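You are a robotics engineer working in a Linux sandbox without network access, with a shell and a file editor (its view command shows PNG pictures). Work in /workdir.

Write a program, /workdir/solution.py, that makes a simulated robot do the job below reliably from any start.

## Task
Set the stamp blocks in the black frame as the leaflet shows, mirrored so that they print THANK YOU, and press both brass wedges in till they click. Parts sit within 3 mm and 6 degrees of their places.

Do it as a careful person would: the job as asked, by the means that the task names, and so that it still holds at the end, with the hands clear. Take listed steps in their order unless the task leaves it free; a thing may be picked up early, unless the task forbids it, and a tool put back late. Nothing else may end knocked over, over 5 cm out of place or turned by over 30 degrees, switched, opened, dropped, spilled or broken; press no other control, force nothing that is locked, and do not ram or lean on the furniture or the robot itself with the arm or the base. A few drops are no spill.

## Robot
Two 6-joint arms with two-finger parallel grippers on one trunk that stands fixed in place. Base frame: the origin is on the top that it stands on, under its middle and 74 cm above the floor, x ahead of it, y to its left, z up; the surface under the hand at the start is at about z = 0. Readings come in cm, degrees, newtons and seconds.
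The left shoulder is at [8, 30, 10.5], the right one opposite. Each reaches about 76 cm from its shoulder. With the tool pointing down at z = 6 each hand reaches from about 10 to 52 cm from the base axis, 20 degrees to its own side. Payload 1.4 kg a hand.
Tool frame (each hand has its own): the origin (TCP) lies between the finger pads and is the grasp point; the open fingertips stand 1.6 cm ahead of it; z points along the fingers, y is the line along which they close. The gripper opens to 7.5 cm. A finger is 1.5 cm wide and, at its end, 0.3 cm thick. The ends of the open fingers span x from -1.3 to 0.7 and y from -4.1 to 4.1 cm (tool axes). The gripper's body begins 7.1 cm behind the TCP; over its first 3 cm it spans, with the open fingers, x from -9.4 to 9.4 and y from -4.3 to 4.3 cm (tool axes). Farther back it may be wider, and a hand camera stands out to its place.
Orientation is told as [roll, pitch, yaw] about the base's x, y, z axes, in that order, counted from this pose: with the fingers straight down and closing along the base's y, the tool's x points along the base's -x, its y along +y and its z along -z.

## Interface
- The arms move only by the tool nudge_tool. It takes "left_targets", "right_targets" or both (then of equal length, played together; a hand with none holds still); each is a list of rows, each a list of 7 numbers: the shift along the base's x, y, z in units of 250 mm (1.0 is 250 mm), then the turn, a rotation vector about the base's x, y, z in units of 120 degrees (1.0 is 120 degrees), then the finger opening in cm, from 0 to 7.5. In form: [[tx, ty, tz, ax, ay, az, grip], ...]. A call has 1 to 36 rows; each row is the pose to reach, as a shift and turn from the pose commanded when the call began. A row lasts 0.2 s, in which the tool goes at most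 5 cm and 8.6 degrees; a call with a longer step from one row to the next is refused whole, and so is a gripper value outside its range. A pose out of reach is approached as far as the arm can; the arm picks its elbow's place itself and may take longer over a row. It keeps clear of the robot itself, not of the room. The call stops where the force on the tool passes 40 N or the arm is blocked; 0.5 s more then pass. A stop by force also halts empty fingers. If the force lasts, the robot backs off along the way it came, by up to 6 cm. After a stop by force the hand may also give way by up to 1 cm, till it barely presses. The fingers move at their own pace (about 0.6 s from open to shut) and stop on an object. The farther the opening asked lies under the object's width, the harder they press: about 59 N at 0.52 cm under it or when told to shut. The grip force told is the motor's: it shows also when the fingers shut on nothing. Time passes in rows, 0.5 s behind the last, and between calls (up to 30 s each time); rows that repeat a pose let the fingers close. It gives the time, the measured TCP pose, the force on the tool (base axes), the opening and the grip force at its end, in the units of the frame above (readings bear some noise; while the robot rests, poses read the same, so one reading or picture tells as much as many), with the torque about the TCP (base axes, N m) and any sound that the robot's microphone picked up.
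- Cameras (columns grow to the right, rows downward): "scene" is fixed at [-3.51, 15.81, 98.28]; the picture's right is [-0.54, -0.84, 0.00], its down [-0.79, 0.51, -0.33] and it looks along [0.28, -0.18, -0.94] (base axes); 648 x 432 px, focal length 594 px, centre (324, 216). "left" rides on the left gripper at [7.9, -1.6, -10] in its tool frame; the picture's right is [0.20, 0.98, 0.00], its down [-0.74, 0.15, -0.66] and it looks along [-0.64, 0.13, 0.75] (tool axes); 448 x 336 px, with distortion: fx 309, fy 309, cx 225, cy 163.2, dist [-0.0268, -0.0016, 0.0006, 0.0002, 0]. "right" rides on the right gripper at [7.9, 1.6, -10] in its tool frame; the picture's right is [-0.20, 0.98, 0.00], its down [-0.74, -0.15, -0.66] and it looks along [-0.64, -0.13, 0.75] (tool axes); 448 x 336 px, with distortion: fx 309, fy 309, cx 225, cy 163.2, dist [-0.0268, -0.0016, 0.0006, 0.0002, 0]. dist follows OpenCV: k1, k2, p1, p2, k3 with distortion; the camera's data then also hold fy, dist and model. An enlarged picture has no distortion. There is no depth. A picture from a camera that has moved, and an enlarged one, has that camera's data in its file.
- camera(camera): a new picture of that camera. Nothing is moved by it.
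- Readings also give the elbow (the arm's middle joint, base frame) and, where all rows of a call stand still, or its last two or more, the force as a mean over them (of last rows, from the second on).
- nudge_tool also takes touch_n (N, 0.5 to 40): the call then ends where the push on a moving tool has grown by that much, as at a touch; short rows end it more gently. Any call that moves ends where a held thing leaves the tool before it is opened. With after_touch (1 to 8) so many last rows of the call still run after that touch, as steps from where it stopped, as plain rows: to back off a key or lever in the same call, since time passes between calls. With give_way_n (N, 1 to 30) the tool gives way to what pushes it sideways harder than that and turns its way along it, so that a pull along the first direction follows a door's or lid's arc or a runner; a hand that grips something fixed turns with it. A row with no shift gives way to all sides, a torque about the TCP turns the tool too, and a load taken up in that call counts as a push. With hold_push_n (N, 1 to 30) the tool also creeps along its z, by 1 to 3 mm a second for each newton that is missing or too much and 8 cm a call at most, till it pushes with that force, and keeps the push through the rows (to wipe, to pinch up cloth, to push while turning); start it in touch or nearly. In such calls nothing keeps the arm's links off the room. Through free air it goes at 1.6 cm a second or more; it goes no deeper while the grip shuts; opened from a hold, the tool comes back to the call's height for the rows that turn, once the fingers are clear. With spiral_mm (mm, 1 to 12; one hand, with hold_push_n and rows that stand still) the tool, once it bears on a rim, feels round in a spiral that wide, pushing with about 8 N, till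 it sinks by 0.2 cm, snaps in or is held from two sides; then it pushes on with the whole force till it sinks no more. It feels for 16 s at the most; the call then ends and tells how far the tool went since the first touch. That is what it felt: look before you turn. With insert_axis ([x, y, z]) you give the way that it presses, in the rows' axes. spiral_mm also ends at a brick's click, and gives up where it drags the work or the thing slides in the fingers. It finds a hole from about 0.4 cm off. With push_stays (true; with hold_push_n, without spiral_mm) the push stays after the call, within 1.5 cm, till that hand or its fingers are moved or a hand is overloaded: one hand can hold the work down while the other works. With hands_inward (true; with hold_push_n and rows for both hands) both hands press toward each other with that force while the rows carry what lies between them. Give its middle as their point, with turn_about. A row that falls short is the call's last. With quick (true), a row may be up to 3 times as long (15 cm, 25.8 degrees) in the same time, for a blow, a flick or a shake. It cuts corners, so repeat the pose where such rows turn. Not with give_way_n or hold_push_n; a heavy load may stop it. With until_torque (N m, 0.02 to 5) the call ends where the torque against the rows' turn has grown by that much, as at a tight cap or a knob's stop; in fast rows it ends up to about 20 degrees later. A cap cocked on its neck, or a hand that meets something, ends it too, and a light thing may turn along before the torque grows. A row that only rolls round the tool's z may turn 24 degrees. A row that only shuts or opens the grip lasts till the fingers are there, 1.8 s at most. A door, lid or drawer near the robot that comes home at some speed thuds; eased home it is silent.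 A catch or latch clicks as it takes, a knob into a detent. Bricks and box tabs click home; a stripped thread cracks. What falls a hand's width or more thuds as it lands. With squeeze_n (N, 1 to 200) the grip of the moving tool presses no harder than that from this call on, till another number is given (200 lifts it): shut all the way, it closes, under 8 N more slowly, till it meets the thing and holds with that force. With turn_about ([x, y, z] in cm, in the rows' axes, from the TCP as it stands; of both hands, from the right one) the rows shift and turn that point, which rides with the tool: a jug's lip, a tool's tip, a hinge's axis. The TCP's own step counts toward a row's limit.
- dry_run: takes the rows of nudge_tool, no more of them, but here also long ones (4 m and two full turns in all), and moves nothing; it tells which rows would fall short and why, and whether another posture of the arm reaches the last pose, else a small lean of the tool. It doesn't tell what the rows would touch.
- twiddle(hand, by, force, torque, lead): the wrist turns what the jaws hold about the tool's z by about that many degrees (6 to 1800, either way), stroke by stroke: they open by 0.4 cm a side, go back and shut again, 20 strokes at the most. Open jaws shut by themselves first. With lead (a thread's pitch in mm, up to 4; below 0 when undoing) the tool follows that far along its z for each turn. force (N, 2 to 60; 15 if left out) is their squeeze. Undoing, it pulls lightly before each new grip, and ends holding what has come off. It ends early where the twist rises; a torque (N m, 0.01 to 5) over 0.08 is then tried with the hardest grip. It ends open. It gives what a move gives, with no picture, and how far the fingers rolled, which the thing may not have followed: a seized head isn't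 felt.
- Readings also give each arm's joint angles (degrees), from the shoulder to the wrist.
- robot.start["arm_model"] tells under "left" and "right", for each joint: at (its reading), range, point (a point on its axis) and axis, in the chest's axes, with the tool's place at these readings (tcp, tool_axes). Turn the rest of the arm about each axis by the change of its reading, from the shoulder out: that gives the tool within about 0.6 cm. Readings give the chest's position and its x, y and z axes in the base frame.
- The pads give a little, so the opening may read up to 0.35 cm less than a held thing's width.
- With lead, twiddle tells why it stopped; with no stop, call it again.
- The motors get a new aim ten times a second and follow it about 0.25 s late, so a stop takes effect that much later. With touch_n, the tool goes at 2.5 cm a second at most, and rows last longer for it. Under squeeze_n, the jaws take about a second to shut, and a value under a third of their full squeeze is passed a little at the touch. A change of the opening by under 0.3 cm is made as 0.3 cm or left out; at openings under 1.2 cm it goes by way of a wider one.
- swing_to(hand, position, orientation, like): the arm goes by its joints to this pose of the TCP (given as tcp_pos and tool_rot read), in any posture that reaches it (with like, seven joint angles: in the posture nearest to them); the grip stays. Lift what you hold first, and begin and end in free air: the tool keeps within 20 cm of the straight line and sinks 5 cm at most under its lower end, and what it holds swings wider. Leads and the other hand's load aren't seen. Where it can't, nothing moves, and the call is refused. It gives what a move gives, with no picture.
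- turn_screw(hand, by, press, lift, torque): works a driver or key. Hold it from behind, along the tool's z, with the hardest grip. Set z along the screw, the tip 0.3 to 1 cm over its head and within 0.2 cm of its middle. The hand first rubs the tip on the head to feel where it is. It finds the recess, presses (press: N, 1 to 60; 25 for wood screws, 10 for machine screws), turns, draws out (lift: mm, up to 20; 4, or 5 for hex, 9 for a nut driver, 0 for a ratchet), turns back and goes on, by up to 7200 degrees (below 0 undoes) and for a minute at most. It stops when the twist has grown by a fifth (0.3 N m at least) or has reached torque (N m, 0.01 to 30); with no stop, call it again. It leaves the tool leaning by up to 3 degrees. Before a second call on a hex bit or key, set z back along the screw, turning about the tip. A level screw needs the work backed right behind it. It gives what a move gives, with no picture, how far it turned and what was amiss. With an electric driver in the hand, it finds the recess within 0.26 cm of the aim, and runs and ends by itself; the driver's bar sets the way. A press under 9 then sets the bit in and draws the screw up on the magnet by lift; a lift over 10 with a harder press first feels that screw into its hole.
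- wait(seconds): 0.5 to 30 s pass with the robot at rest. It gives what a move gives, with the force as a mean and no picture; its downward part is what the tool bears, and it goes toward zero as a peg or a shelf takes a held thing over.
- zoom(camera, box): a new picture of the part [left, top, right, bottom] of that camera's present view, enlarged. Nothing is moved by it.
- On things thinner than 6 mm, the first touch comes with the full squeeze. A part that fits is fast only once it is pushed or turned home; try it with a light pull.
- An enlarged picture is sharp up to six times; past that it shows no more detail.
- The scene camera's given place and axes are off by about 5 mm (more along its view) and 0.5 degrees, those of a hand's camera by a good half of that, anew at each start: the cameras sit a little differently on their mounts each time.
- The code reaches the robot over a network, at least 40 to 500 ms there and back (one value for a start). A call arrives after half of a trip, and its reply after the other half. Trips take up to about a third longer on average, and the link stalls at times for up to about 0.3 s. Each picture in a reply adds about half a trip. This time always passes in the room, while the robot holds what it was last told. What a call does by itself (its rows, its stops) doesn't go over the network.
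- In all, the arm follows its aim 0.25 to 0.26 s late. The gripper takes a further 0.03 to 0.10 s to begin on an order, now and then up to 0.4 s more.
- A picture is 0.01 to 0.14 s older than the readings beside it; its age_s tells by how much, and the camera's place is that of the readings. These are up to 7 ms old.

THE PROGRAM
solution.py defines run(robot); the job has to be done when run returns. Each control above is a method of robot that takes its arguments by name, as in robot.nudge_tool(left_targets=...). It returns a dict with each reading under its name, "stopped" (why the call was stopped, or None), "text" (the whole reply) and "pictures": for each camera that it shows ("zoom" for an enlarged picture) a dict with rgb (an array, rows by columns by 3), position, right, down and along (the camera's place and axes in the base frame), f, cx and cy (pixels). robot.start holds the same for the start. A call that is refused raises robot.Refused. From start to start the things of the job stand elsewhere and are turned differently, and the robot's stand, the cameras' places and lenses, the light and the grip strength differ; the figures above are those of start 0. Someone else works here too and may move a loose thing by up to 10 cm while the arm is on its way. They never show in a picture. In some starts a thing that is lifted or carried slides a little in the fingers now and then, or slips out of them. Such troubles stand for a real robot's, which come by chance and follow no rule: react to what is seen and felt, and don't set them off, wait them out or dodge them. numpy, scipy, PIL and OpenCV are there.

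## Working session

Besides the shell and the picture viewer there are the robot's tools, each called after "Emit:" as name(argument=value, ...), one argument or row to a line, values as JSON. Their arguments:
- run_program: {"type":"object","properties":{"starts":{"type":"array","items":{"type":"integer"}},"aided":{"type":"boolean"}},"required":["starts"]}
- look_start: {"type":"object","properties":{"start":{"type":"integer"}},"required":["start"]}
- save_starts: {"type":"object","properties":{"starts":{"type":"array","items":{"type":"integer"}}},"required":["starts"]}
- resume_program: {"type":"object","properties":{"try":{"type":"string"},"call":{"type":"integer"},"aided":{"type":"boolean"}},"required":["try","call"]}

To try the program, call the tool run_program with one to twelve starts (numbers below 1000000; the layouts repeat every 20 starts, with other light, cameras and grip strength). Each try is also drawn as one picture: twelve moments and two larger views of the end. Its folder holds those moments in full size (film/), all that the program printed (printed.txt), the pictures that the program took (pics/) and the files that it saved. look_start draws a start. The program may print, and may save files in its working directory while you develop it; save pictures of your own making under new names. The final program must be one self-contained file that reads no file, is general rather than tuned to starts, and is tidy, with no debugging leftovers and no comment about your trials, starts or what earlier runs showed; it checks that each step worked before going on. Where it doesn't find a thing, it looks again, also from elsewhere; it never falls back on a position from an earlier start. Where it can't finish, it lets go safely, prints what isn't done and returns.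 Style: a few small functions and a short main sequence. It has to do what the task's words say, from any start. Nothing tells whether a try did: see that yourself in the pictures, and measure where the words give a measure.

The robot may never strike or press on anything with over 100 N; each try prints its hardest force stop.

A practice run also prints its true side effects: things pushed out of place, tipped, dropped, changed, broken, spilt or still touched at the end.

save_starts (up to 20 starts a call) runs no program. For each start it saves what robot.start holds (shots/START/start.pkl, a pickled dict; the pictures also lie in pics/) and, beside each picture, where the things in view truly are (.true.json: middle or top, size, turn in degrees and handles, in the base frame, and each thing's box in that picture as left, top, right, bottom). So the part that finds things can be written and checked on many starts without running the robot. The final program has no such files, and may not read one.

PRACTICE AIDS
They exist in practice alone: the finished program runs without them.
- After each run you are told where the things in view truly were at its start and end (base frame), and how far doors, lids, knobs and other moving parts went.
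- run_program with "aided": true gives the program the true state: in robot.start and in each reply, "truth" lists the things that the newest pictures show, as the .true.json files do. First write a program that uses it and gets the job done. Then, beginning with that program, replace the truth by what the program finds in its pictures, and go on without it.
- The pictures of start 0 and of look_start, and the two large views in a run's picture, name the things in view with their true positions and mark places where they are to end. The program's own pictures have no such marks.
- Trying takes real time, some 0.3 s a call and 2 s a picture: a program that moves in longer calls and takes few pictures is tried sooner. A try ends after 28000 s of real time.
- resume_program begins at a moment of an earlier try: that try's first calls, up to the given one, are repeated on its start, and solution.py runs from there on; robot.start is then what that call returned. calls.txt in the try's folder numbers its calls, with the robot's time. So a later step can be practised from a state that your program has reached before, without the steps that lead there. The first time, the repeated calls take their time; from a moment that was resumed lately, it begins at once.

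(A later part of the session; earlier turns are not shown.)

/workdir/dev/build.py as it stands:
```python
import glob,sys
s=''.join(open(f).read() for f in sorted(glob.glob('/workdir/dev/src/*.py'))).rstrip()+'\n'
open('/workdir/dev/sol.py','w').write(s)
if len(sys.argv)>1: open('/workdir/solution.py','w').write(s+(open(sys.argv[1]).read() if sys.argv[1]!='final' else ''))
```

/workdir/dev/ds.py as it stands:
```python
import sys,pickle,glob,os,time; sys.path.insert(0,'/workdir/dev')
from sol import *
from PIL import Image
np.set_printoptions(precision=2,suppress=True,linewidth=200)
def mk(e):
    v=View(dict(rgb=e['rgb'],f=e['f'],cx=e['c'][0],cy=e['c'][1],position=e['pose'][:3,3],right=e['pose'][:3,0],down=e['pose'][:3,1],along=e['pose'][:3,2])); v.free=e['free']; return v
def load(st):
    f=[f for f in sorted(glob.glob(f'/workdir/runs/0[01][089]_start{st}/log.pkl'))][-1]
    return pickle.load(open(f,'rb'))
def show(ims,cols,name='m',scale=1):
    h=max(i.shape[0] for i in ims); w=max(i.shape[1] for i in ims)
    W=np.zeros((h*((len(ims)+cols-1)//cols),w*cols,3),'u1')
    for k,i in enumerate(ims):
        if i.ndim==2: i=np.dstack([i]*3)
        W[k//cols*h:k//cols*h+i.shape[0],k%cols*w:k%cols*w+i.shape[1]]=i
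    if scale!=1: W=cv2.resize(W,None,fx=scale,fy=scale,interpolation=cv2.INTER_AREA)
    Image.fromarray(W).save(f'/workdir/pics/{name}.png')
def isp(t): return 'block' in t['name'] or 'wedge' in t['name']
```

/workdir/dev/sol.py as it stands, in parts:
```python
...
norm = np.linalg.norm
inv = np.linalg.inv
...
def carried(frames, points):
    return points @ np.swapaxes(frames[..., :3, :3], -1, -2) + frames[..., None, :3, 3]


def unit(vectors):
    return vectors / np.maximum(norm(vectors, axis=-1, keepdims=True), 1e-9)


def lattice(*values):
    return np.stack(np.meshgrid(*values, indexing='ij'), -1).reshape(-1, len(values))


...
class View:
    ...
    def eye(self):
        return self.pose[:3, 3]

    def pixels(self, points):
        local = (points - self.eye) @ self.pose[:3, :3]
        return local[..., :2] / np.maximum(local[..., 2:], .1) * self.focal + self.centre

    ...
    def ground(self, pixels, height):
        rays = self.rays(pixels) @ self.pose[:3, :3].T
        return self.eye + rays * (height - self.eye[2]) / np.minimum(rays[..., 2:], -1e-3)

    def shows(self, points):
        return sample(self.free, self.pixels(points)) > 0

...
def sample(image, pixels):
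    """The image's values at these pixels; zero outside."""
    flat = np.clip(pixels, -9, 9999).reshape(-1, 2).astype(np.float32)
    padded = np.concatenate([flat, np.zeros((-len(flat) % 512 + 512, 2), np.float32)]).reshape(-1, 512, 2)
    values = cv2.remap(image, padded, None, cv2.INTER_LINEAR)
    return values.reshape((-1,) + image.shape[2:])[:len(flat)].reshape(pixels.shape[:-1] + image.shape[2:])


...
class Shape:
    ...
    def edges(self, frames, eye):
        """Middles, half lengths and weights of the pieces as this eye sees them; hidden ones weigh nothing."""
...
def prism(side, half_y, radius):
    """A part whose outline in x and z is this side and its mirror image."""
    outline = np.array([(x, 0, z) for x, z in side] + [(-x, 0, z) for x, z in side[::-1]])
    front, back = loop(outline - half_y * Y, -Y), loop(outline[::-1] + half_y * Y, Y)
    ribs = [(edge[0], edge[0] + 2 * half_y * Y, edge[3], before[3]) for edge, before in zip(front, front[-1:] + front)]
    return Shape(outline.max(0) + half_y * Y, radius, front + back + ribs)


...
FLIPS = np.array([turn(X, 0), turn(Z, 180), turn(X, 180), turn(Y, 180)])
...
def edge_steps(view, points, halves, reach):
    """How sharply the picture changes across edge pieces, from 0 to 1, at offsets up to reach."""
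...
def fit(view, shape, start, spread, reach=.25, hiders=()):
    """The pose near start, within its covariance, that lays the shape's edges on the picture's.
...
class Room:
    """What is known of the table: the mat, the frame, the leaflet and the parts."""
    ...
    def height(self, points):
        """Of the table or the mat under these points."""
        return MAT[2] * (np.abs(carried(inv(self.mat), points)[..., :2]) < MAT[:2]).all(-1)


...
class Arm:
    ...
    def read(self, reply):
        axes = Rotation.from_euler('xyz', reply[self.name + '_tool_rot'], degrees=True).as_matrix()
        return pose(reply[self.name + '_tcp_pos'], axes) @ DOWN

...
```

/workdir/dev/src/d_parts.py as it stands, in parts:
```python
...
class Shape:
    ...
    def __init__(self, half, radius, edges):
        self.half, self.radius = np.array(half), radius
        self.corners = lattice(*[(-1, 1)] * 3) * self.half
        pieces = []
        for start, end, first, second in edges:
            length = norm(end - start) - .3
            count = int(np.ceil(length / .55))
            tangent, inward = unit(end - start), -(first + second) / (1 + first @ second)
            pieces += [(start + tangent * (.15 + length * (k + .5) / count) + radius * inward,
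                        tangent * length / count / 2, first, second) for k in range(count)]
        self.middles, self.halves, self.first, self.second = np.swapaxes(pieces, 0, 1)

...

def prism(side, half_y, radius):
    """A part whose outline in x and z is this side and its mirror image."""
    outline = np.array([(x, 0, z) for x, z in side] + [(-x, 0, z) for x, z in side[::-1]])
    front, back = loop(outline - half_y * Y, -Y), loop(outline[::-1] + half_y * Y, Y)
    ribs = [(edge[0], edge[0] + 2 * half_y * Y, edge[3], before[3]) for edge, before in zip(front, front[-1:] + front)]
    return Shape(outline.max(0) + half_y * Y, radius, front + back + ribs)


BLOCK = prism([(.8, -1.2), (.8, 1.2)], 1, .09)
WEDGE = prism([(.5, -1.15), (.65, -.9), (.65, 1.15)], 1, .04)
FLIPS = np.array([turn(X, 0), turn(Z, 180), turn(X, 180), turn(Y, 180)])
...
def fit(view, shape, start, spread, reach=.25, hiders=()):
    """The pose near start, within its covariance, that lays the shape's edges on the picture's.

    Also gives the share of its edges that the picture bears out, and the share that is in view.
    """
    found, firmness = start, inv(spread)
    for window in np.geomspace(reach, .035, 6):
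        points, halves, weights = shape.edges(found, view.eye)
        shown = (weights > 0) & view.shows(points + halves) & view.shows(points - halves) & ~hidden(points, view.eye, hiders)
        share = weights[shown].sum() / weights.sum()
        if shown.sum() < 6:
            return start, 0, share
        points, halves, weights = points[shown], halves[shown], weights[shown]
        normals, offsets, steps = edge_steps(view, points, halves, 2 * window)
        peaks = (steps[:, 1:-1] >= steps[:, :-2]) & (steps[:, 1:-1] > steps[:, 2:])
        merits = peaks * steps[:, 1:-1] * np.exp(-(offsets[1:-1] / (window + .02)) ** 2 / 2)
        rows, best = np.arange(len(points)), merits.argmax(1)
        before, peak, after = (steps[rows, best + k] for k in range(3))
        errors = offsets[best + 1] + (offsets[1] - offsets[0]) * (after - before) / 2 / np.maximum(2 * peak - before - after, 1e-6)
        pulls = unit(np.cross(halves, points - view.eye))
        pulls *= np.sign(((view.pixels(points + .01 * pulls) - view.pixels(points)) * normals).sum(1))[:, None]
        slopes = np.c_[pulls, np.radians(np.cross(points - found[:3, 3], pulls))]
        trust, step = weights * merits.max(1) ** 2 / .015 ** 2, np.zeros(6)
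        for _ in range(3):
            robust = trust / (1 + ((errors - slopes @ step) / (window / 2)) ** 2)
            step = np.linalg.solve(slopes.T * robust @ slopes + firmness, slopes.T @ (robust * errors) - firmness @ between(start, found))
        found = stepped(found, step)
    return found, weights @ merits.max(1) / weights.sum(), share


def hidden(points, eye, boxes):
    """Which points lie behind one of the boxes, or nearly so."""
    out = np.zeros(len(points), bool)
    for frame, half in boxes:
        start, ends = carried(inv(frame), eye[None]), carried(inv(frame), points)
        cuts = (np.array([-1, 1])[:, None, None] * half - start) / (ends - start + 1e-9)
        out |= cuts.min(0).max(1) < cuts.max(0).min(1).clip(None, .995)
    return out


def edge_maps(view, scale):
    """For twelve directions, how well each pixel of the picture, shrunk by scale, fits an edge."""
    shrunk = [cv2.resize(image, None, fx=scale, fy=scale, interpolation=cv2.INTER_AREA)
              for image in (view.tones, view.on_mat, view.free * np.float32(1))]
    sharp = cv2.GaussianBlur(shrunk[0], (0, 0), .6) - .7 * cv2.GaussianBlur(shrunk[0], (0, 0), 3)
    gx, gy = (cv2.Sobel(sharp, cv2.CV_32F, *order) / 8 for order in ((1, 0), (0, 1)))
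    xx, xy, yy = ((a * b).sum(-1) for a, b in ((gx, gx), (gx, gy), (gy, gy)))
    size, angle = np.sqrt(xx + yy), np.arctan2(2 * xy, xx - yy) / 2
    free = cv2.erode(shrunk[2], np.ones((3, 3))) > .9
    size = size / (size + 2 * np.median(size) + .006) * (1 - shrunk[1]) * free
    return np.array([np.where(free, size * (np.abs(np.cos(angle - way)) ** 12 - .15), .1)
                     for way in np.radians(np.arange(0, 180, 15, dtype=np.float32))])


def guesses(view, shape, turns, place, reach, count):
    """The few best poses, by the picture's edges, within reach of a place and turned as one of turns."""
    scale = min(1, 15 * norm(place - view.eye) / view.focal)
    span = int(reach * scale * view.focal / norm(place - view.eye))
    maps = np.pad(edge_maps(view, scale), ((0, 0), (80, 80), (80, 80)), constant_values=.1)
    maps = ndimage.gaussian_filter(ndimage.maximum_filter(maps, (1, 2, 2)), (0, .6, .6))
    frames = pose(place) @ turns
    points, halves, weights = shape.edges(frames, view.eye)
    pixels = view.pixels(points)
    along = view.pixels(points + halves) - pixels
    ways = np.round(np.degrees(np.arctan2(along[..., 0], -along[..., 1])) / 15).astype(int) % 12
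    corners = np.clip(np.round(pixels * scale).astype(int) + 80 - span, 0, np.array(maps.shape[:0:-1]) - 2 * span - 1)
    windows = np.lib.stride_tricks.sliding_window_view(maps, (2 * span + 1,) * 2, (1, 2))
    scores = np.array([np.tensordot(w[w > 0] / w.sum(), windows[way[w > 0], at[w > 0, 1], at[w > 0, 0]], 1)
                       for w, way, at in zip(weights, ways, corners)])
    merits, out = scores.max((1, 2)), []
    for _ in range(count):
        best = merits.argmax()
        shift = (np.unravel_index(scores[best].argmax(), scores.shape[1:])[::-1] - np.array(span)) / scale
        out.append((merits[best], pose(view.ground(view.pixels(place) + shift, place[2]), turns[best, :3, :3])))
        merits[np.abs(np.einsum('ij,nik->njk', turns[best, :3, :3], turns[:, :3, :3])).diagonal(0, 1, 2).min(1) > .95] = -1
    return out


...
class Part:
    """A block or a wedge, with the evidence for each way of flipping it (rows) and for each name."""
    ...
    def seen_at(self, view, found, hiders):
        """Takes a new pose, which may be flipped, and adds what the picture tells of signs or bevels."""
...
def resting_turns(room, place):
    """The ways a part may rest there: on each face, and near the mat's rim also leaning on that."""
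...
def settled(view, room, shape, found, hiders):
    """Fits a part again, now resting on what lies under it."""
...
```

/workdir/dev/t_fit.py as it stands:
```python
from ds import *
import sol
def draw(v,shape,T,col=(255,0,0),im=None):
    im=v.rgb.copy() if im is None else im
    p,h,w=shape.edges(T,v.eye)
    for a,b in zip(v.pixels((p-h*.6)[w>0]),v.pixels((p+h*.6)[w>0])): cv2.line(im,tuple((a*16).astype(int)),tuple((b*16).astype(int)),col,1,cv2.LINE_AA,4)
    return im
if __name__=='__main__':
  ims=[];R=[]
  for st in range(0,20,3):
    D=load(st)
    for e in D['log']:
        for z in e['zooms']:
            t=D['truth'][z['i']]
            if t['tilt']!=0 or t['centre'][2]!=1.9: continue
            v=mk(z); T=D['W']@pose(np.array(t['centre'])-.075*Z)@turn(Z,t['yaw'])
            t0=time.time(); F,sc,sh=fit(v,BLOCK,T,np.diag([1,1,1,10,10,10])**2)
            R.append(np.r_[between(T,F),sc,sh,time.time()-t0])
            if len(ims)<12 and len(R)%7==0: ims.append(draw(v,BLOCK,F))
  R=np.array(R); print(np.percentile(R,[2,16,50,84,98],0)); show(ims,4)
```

View /workdir/pics/m.png

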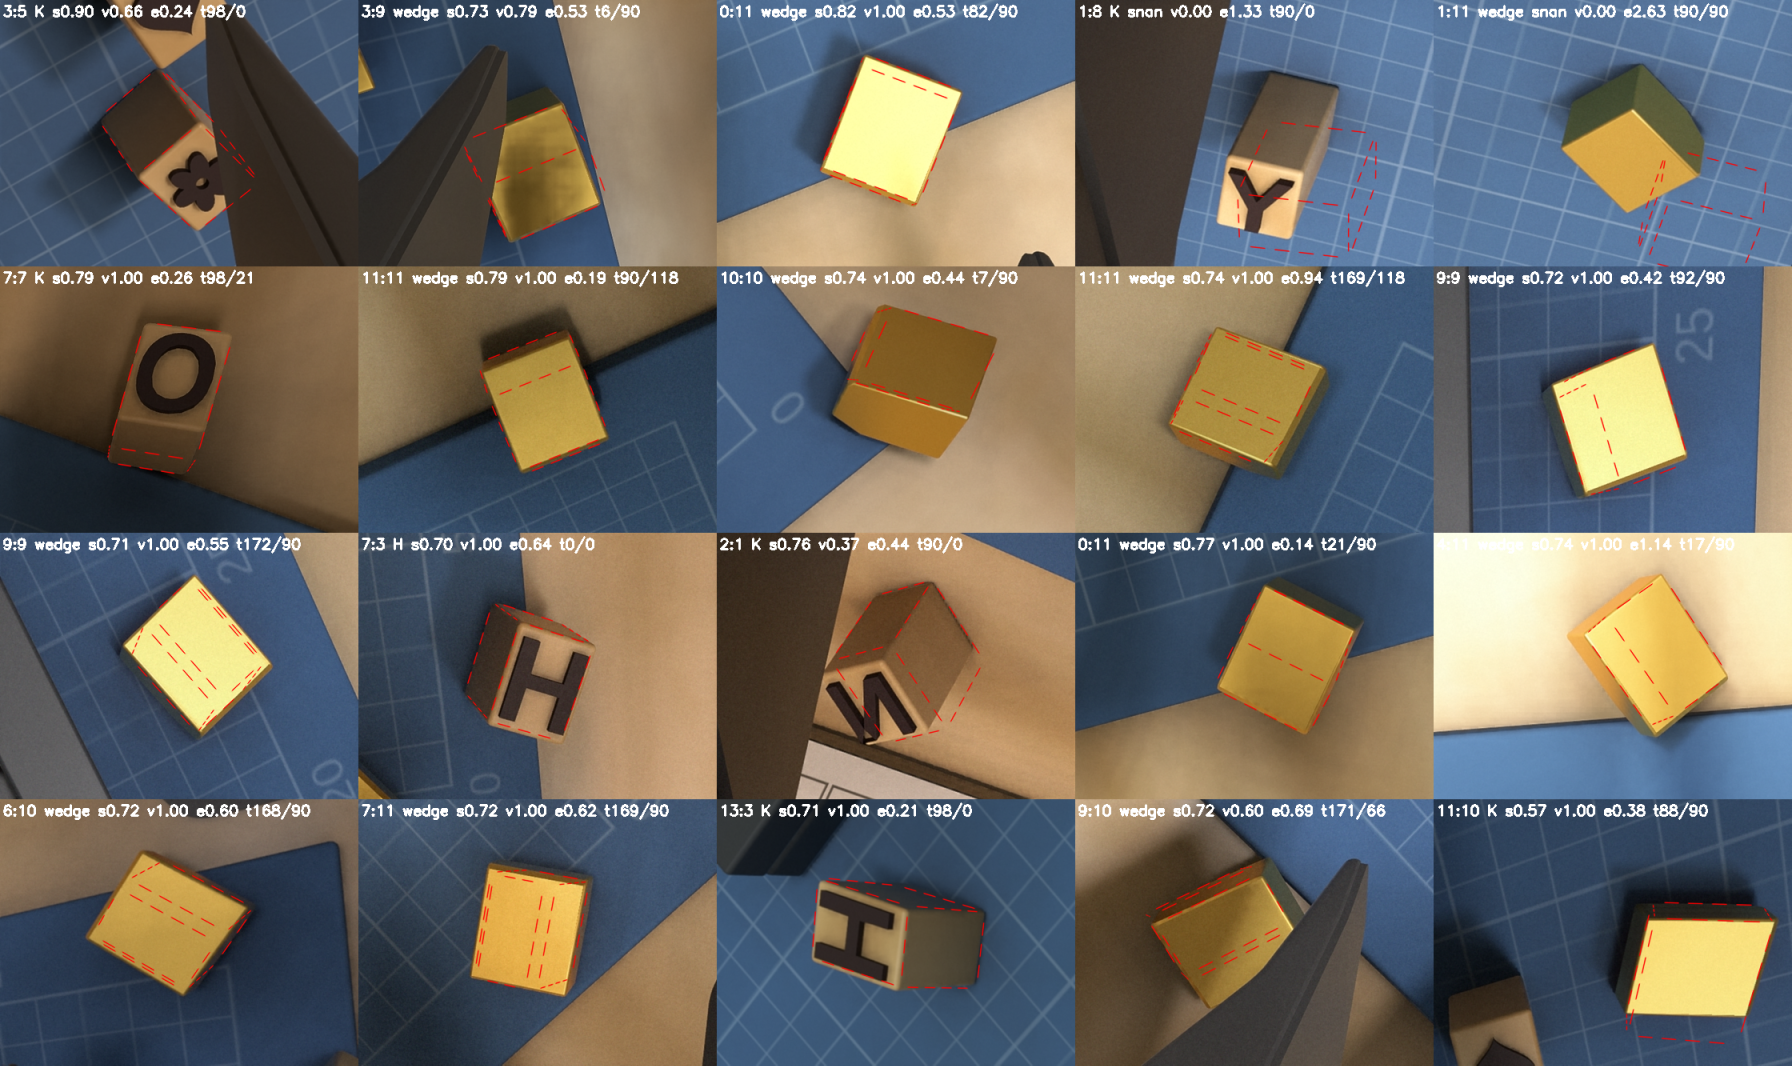

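```bash
cd /workdir/dev; cat > t_wd.py <<'E'
from ds import *
R=pickle.load(open('rec.pkl','rb')); k=0; V=[]
for st in range(20):
    D=load(st)
    for e in D['log']:
        for z in e['zooms']:
            r=R[k]; k+=1
            if r['name']=='wedge' and r['err']<.15 and r['t']['centre'][2]==1.3 and abs(r['tilt']-90)<2 and r['sh']>.99 and abs(r['pose'][2,0])>.99: V.append((mk(z),r['pose']))
print(len(V))
def ev(hx,hy,hz,cx,cz,r):
    S=prism([(hx-cx,-hz),(hx,-hz+cz),(hx,hz)],hy,r); o=[]
    for v,T in V:
        b=[]
        for f in FLIPS[::2]:
            F,sc,sh=fit(v,S,T@f,np.diag([1,1,.03,.2,.2,10])**2,.12)
            p,hh,w=S.edges(F,v.eye); k=(w>0)&v.shows(p); n,off,s=edge_steps(v,p[k],hh[k],.05); b.append((s[:,len(off)//2]@w[k])/w[k].sum())
        o.append((max(b),abs(b[0]-b[1])))
    return np.mean(o,0)
x=np.array([.65,1,1.15,.15,.25,.04]); best=ev(*x); print(x,best*100)
for it in range(2):
  for j,d in ((3,.03),(4,.03),(5,.015),(0,.015),(1,.01),(2,.01)):
    for sg in (1,-1):
        while True:
            y=x.copy(); y[j]+=sg*d/(it+1); e=ev(*y)
            if e[0]>best[0]: x,best=y,e
            else: break
  print(x.round(3).tolist(),best*100)
E
OMP_NUM_THREADS=1 python3 t_wd.py
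```

```text
35
[0.65 1.   1.15 0.15 0.25 0.04] [78.22  5.43]
[0.65, 0.99, 1.16, 0.15, 0.64, 0.055] [82.1   6.75]
[0.65, 0.98, 1.16, 0.18, 0.67, 0.055] [82.34  5.91]
```

```bash
cd /workdir/dev; cat > t_wd2.py <<'E'
from ds import *
R=pickle.load(open('rec.pkl','rb')); k=0; V=[]
for st in range(20):
    D=load(st)
    for e in D['log']:
        for z in e['zooms']:
            r=R[k]; k+=1
            if r['name']=='wedge' and r['err']<.15 and r['t']['centre'][2]==1.3 and abs(r['tilt']-90)<2 and r['sh']>.99 and abs(r['pose'][2,0])>.99:
                v=mk(z); d=unit(carried(inv(r['pose']),v.eye[None])[0]); V.append((abs(d[1]),d,v,r['pose']))
V.sort(key=lambda a:-a[0]); ims=[]
g=lattice(np.linspace(1,-1,300),np.linspace(-1.5,1.5,450)).reshape(300,450,2)
for _,d,v,T in V[:8]:
    P=np.dstack([g[...,0]*np.sign(T[2,0]),np.full(g.shape[:2],np.sign(d[1])*.99),g[...,1]])
    im=(255*(sample(v.rgb,v.pixels(carried(T,P)))/255.)**.6).astype('u1'); im[::15,::15]=(255,0,0); ims.append(im)
for _,d,v,T in V[:8]: ims.append(v.rgb[16:316])
show(ims,4)
E
python3 t_wd2.py
```

```text
(no output)
```

View /workdir/pics/m.png

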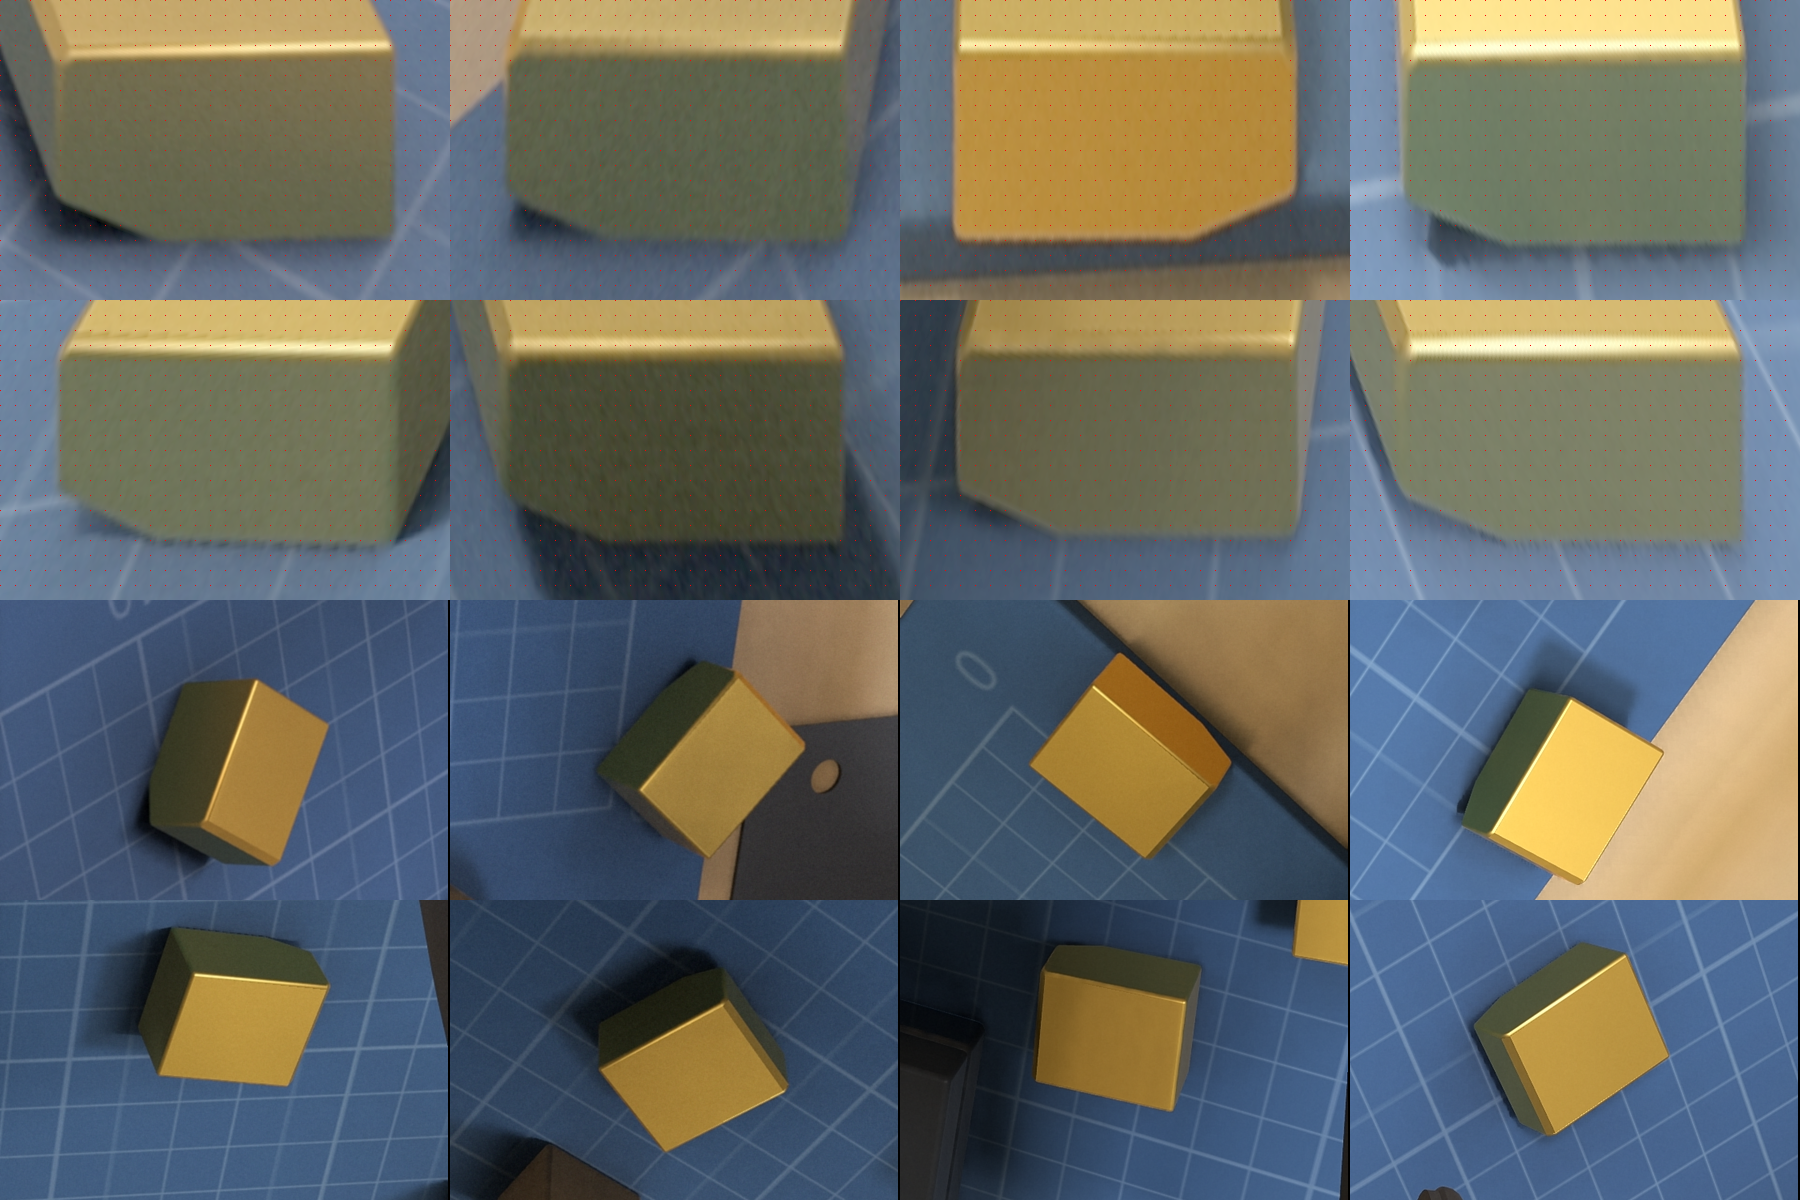

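```bash
cd /workdir
python3 - <<'E'
p='/workdir/dev/src/d_parts.py'; s=open(p).read()
s=s.replace('''def prism(side, half_y, radius):
    """A part whose outline in x and z is this side and its mirror image."""
    outline = np.array([(x, 0, z) for x, z in side] + [(-x, 0, z) for x, z in side[::-1]])
''','''def prism(side, half_y, radius):
    """A part with this outline in x and z."""
    outline = np.array([(x, 0, z) for x, z in side])
''')
s=s.replace("BLOCK = prism([(.8, -1.2), (.8, 1.2)], 1, .09)","BLOCK = prism([(.8, -1.2), (.8, 1.2), (-.8, 1.2), (-.8, -1.2)], 1, .09)")
s=s.replace("WEDGE = prism([(.5, -1.15), (.65, -.9), (.65, 1.15)], 1, .04)","WEDGE = prism([(.55, -1.15), (.65, -.95), (.65, 1.15), (-.65, 1.15), (-.65, -.45), (-.35, -1.15)], 1, .05)")
s=s.replace("            count = int(np.ceil(length / .55))\n","            count = max(0, int(np.ceil(length / .55)))\n")
open(p,'w').write(s)
E
python3 dev/build.py; cd dev; python3 - <<'E'
s=open('t_wd.py').read()
s=s[:s.index('def ev(')]+'''
def ev(hx,hy,hz,cx,cz,r,bx,bz):
    S=prism([(hx-cx,-hz),(hx,-hz+cz),(hx,hz),(-hx,hz),(-hx,-hz+bz),(-hx+bx,-hz)],hy,r); o=[]
    for v,T in V:
        b=[]
        for f in FLIPS:
            if (T@f)[2,0]<0: continue
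            F,sc,sh=fit(v,S,T@f,np.diag([1,1,.03,.2,.2,10])**2,.12)
            p,hh,w=S.edges(F,v.eye); k=(w>0)&v.shows(p); n,off,s=edge_steps(v,p[k],hh[k],.05); b.append((s[:,len(off)//2]@w[k])/w[k].sum())
        o.append((max(b),abs(b[0]-b[1])))
    return np.mean(o,0)
x=np.array([.65,1,1.15,.1,.2,.05,.3,.7]); best=ev(*x); print(x,best*100)
for it in range(2):
  for j,d in ((3,.03),(4,.03),(6,.03),(7,.05),(5,.015),(0,.015),(1,.01),(2,.01)):
    for sg in (1,-1):
        while True:
            y=x.copy(); y[j]+=sg*d/(it+1); e=ev(*y)
            if e[0]>best[0]: x,best=y,e
            else: break
  print(x.round(3).tolist(),best*100)
'''
open('t_wd.py','w').write(s)
E
OMP_NUM_THREADS=1 python3 t_wd.py
```

```text
35
[0.65 1.   1.15 0.1  0.2  0.05 0.3  0.7 ] [79.52 11.4 ]
[0.65, 0.98, 1.16, 0.13, 0.41, 0.065, 0.33, 0.65] [83.62 10.86]
[0.65, 0.98, 1.16, 0.13, 0.41, 0.058, 0.345, 0.65] [83.69 11.73]
```

```bash
cd /workdir; python3 - <<'E'
p='/workdir/dev/src/d_parts.py'; s=open(p).read()
s=s.replace("WEDGE = prism([(.55, -1.15), (.65, -.95), (.65, 1.15), (-.65, 1.15), (-.65, -.45), (-.35, -1.15)], 1, .05)","WEDGE = prism([(.5, -1.15), (.65, -.99), (.65, 1.15), (-.65, 1.15), (-.65, -.48), (-.32, -1.15)], .99, .05)")
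s=s.replace("    return found, weights @ merits.max(1) / weights.sum(), share\n","    return found, np.array([weights @ merits.max(1), weights @ merits.max(1) ** 2, weights.sum()]), share\n").replace("return start, 0, share","return start, np.zeros(3), share")
s=s.replace("np.tensordot(w[w > 0] / w.sum(), windows","np.tensordot(w[w > 0], windows").replace("** 12 - .15), .1)","** 12 - .1) - .15, 0)").replace("constant_values=.1)","constant_values=0)").replace("= -1\n    return out","= -99\n    return out").replace("15 * norm(place - view.eye)","RES * norm(place - view.eye)").replace("def guesses","RES=18\ndef guesses")
open(p,'w').write(s)
E
python3 dev/build.py; cd dev
cat > t_or.py <<'E'
from ds import *
from multiprocessing import Pool
cv2.setNumThreads(1)
def zooms(st):
    D=load(st); room=Room(D['mat']); rng=np.random.default_rng(st)
    for e in D['log']:
        for z in e['zooms']:
            t=D['truth'][z['i']]; v=mk(z); v.free=v.free.copy()
            w=mk(e); rows=w.pixels(v.ground(lattice(np.arange(448.),np.arange(333.)),0))[:,1].reshape(448,333).T; v.free[rows>275]=0
            c=carried(D['W'],np.array([t['centre']]))[0]
            p=np.r_[c[:2]+rng.uniform(-.6,.6,2),0]; p[2]=room.height(p[None])[0]+1
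            if v.shows(c+lattice(*[(-.9,0,.9)]*3)).mean()<.7: continue
            yield room,v,t,c,p,z['i']
def good(shape,F,t,c):
    tilt=np.degrees(np.arccos(abs(F[2,2]).clip(0,1))); yaw=np.degrees(np.arctan2(F[1,0],F[0,0])); h=np.abs(F[2,:3])@shape.half*2
    return ('wedge' in t['name'])==(shape is WEDGE) and norm(F[:3,3]-c)<.4 and abs(tilt-min(t['tilt'],180-t['tilt']))<7 and not (t['tilt']==0 and abs((yaw-t['yaw']+90)%180-90)>5) and abs(h-np.diff(t['foot_top_z'])[0])<.35
def one(st):
    out=[]
    for k,(room,v,t,c,p,i) in enumerate(zooms(st)):
        if t['tilt']==0 and t['centre'][2]==1.9 and k%3: continue
        turns=resting_turns(room,p); C=[]
        for shape in (BLOCK,WEDGE):
            for rank,(merit,g) in enumerate(guesses(v,shape,turns,p,1.3,8 if (shape is WEDGE)==('wedge' in t['name']) else 3)):
                for fl,s in enumerate(g@FLIPS[:4 if shape is WEDGE else 1]):
                    F0,sup0,_=fit(v,shape,s,np.diag([1,1,1,8,8,8])**2,.25); F,sup,sh=settled(v,room,shape,F0,[])
                    ev=0
                    if shape is BLOCK: P=Part(shape,F); P.seen_at(v,F,[]); ev=P.evidence.max()
                    pts=carried(F,lattice(*[np.linspace(-.75,.75,5)]*3)*shape.half); col=sample(v.shade,v.pixels(pts[v.shows(pts)]))
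                    C.append(dict(w=shape is WEDGE,rank=rank,merit=merit,fl=fl,F=F,sup=sup,sup0=sup0,sh=sh,ev=ev,col=col,ok=good(shape,F,t,c),tilt=np.degrees(np.arccos(np.abs(F[2,:3]).max().clip(0,1))),near=len(turns)>54))
        out.append(dict(st=st,k=k,i=i,t=t,C=C))
    return out
if __name__=='__main__':
    R=sum(Pool(2).map(one,range(20)),[]); pickle.dump(R,open('or.pkl','wb'))
E
time OMP_NUM_THREADS=1 OPENBLAS_NUM_THREADS=1 python3 t_or.py 2>&1 | tail -5
cat > t_or2.py <<'E'
from ds import *
R=pickle.load(open('or.pkl','rb'))
print(len(R),'no good cand',[(r['st'],r['i']) for r in R if not any(c['ok'] for c in r['C'])])
print('first good rank',np.bincount([min(c['rank'] for c in r['C'] if c['ok']) for r in R if any(c['ok'] for c in r['C'])]))
def feats(c):
    col=c['col'] if len(c['col']) else np.zeros((1,3))
    red,green,blue=col.T; br=(green-blue>.58).mean(); bright=(green>5.55).mean()
    return np.r_[c['sup'],max(c['ev'],0),(red-blue<-.22).mean(),c['w']*br,c['w']*bright,c['w'],(c['tilt']>6)*c['near'],(c['tilt']>6)*(not c['near']),c['sh']]
G=[(np.array([feats(c) for c in r['C']]),np.array([c['ok'] for c in r['C']]),r) for r in R if any(c['ok'] for c in r['C'])]
from scipy.optimize import minimize
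from scipy.special import logsumexp
def tr(mask):
    def loss(w): return sum(logsumexp(f@(w*mask))-logsumexp((f@(w*mask))[ok]) for f,ok,_ in G)+.003*w@w
    w=minimize(loss,np.zeros(11),method='L-BFGS-B').x*mask
    print(w,'loss %.1f'%loss(w),[(r['st'],r['i'],r['k']) for f,ok,r in G if not ok[(f@w).argmax()]]); return w
tr(np.ones(11)); tr(np.array([1,0,1,1,1,1,1,1,1,1,0])); tr(np.array([0,1,1,1,1,1,1,1,1,1,0]))
E
python3 t_or2.py
```

```text
298 no good cand [(4, 11), (14, 1), (15, 11)]
first good rank [282   8   1   2   0   1   0   1]
[15.28 -7.49 -5.31  3.37  1.44  9.3   3.49 -2.41 -2.56 -5.39 -0.73] loss 23.3 [(0, 11, 7), (3, 9, 9), (5, 11, 8), (7, 10, 4), (7, 7, 22), (11, 11, 3), (18, 7, 3)]
[ 7.65  0.   -3.83  3.35 -0.86  9.13  3.22 -1.7  -3.19 -5.33  0.  ] loss 26.0 [(0, 11, 7), (3, 9, 9), (5, 11, 8), (7, 10, 4), (7, 7, 22), (11, 11, 3), (16, 11, 12), (18, 7, 3)]
[ 0.    6.52 -1.91  3.35 -5.24  9.11  3.73 -1.74 -3.42 -5.51  0.  ] loss 34.0 [(0, 11, 7), (3, 9, 9), (5, 11, 8), (7, 10, 4), (7, 7, 22), (11, 11, 3), (13, 10, 13), (16, 3, 8), (16, 11, 12), (16, 8, 23)]
real	2m9.872s
user	3m54.059s
sys	0m1.646s
```

```bash
cd /workdir/dev; cat > t_or3.py <<'E'
from ds import *
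from t_or import zooms
from t_fit import draw
R=pickle.load(open('or.pkl','rb'))
def sc(c):
    col=c['col'] if len(c['col']) else np.zeros((1,3))
    red,green,blue=col.T; br=(green-blue>.58).mean(); bright=(green>5.55).mean()
    return c['sup'][0]-.5*c['sup'][2]+.45*max(c['ev'],0)+c['w']*(1.2*br+.4*bright-.25)-(c['tilt']>6)*(.4 if c['near'] else .8)
ims=[]; S=[]
for r in R:
    b=max(r['C'],key=sc)
    if b['ok']: S.append(sc(b)); continue
    v=list(zooms(r['st']))[r['k']][1]; im=draw(v,WEDGE if b['w'] else BLOCK,b['F']); g=[c for c in r['C'] if c['ok']]; txt=''
    if g: g=max(g,key=sc); im=draw(v,WEDGE if g['w'] else BLOCK,g['F'],(0,255,0),im); txt='%.2f'%sc(g)
    cv2.putText(im,f"{r['st']}:{r['i']} {sc(b):.2f} vs {txt} t{r['t']['tilt']}",(3,20),0,.6,(255,255,255),2); ims.append(im)
print(np.percentile(S,[0,1,3,10,50])); show(ims,4)
E
python3 t_or3.py
```

```text
[0.4  0.61 0.81 1.25 2.16]
```

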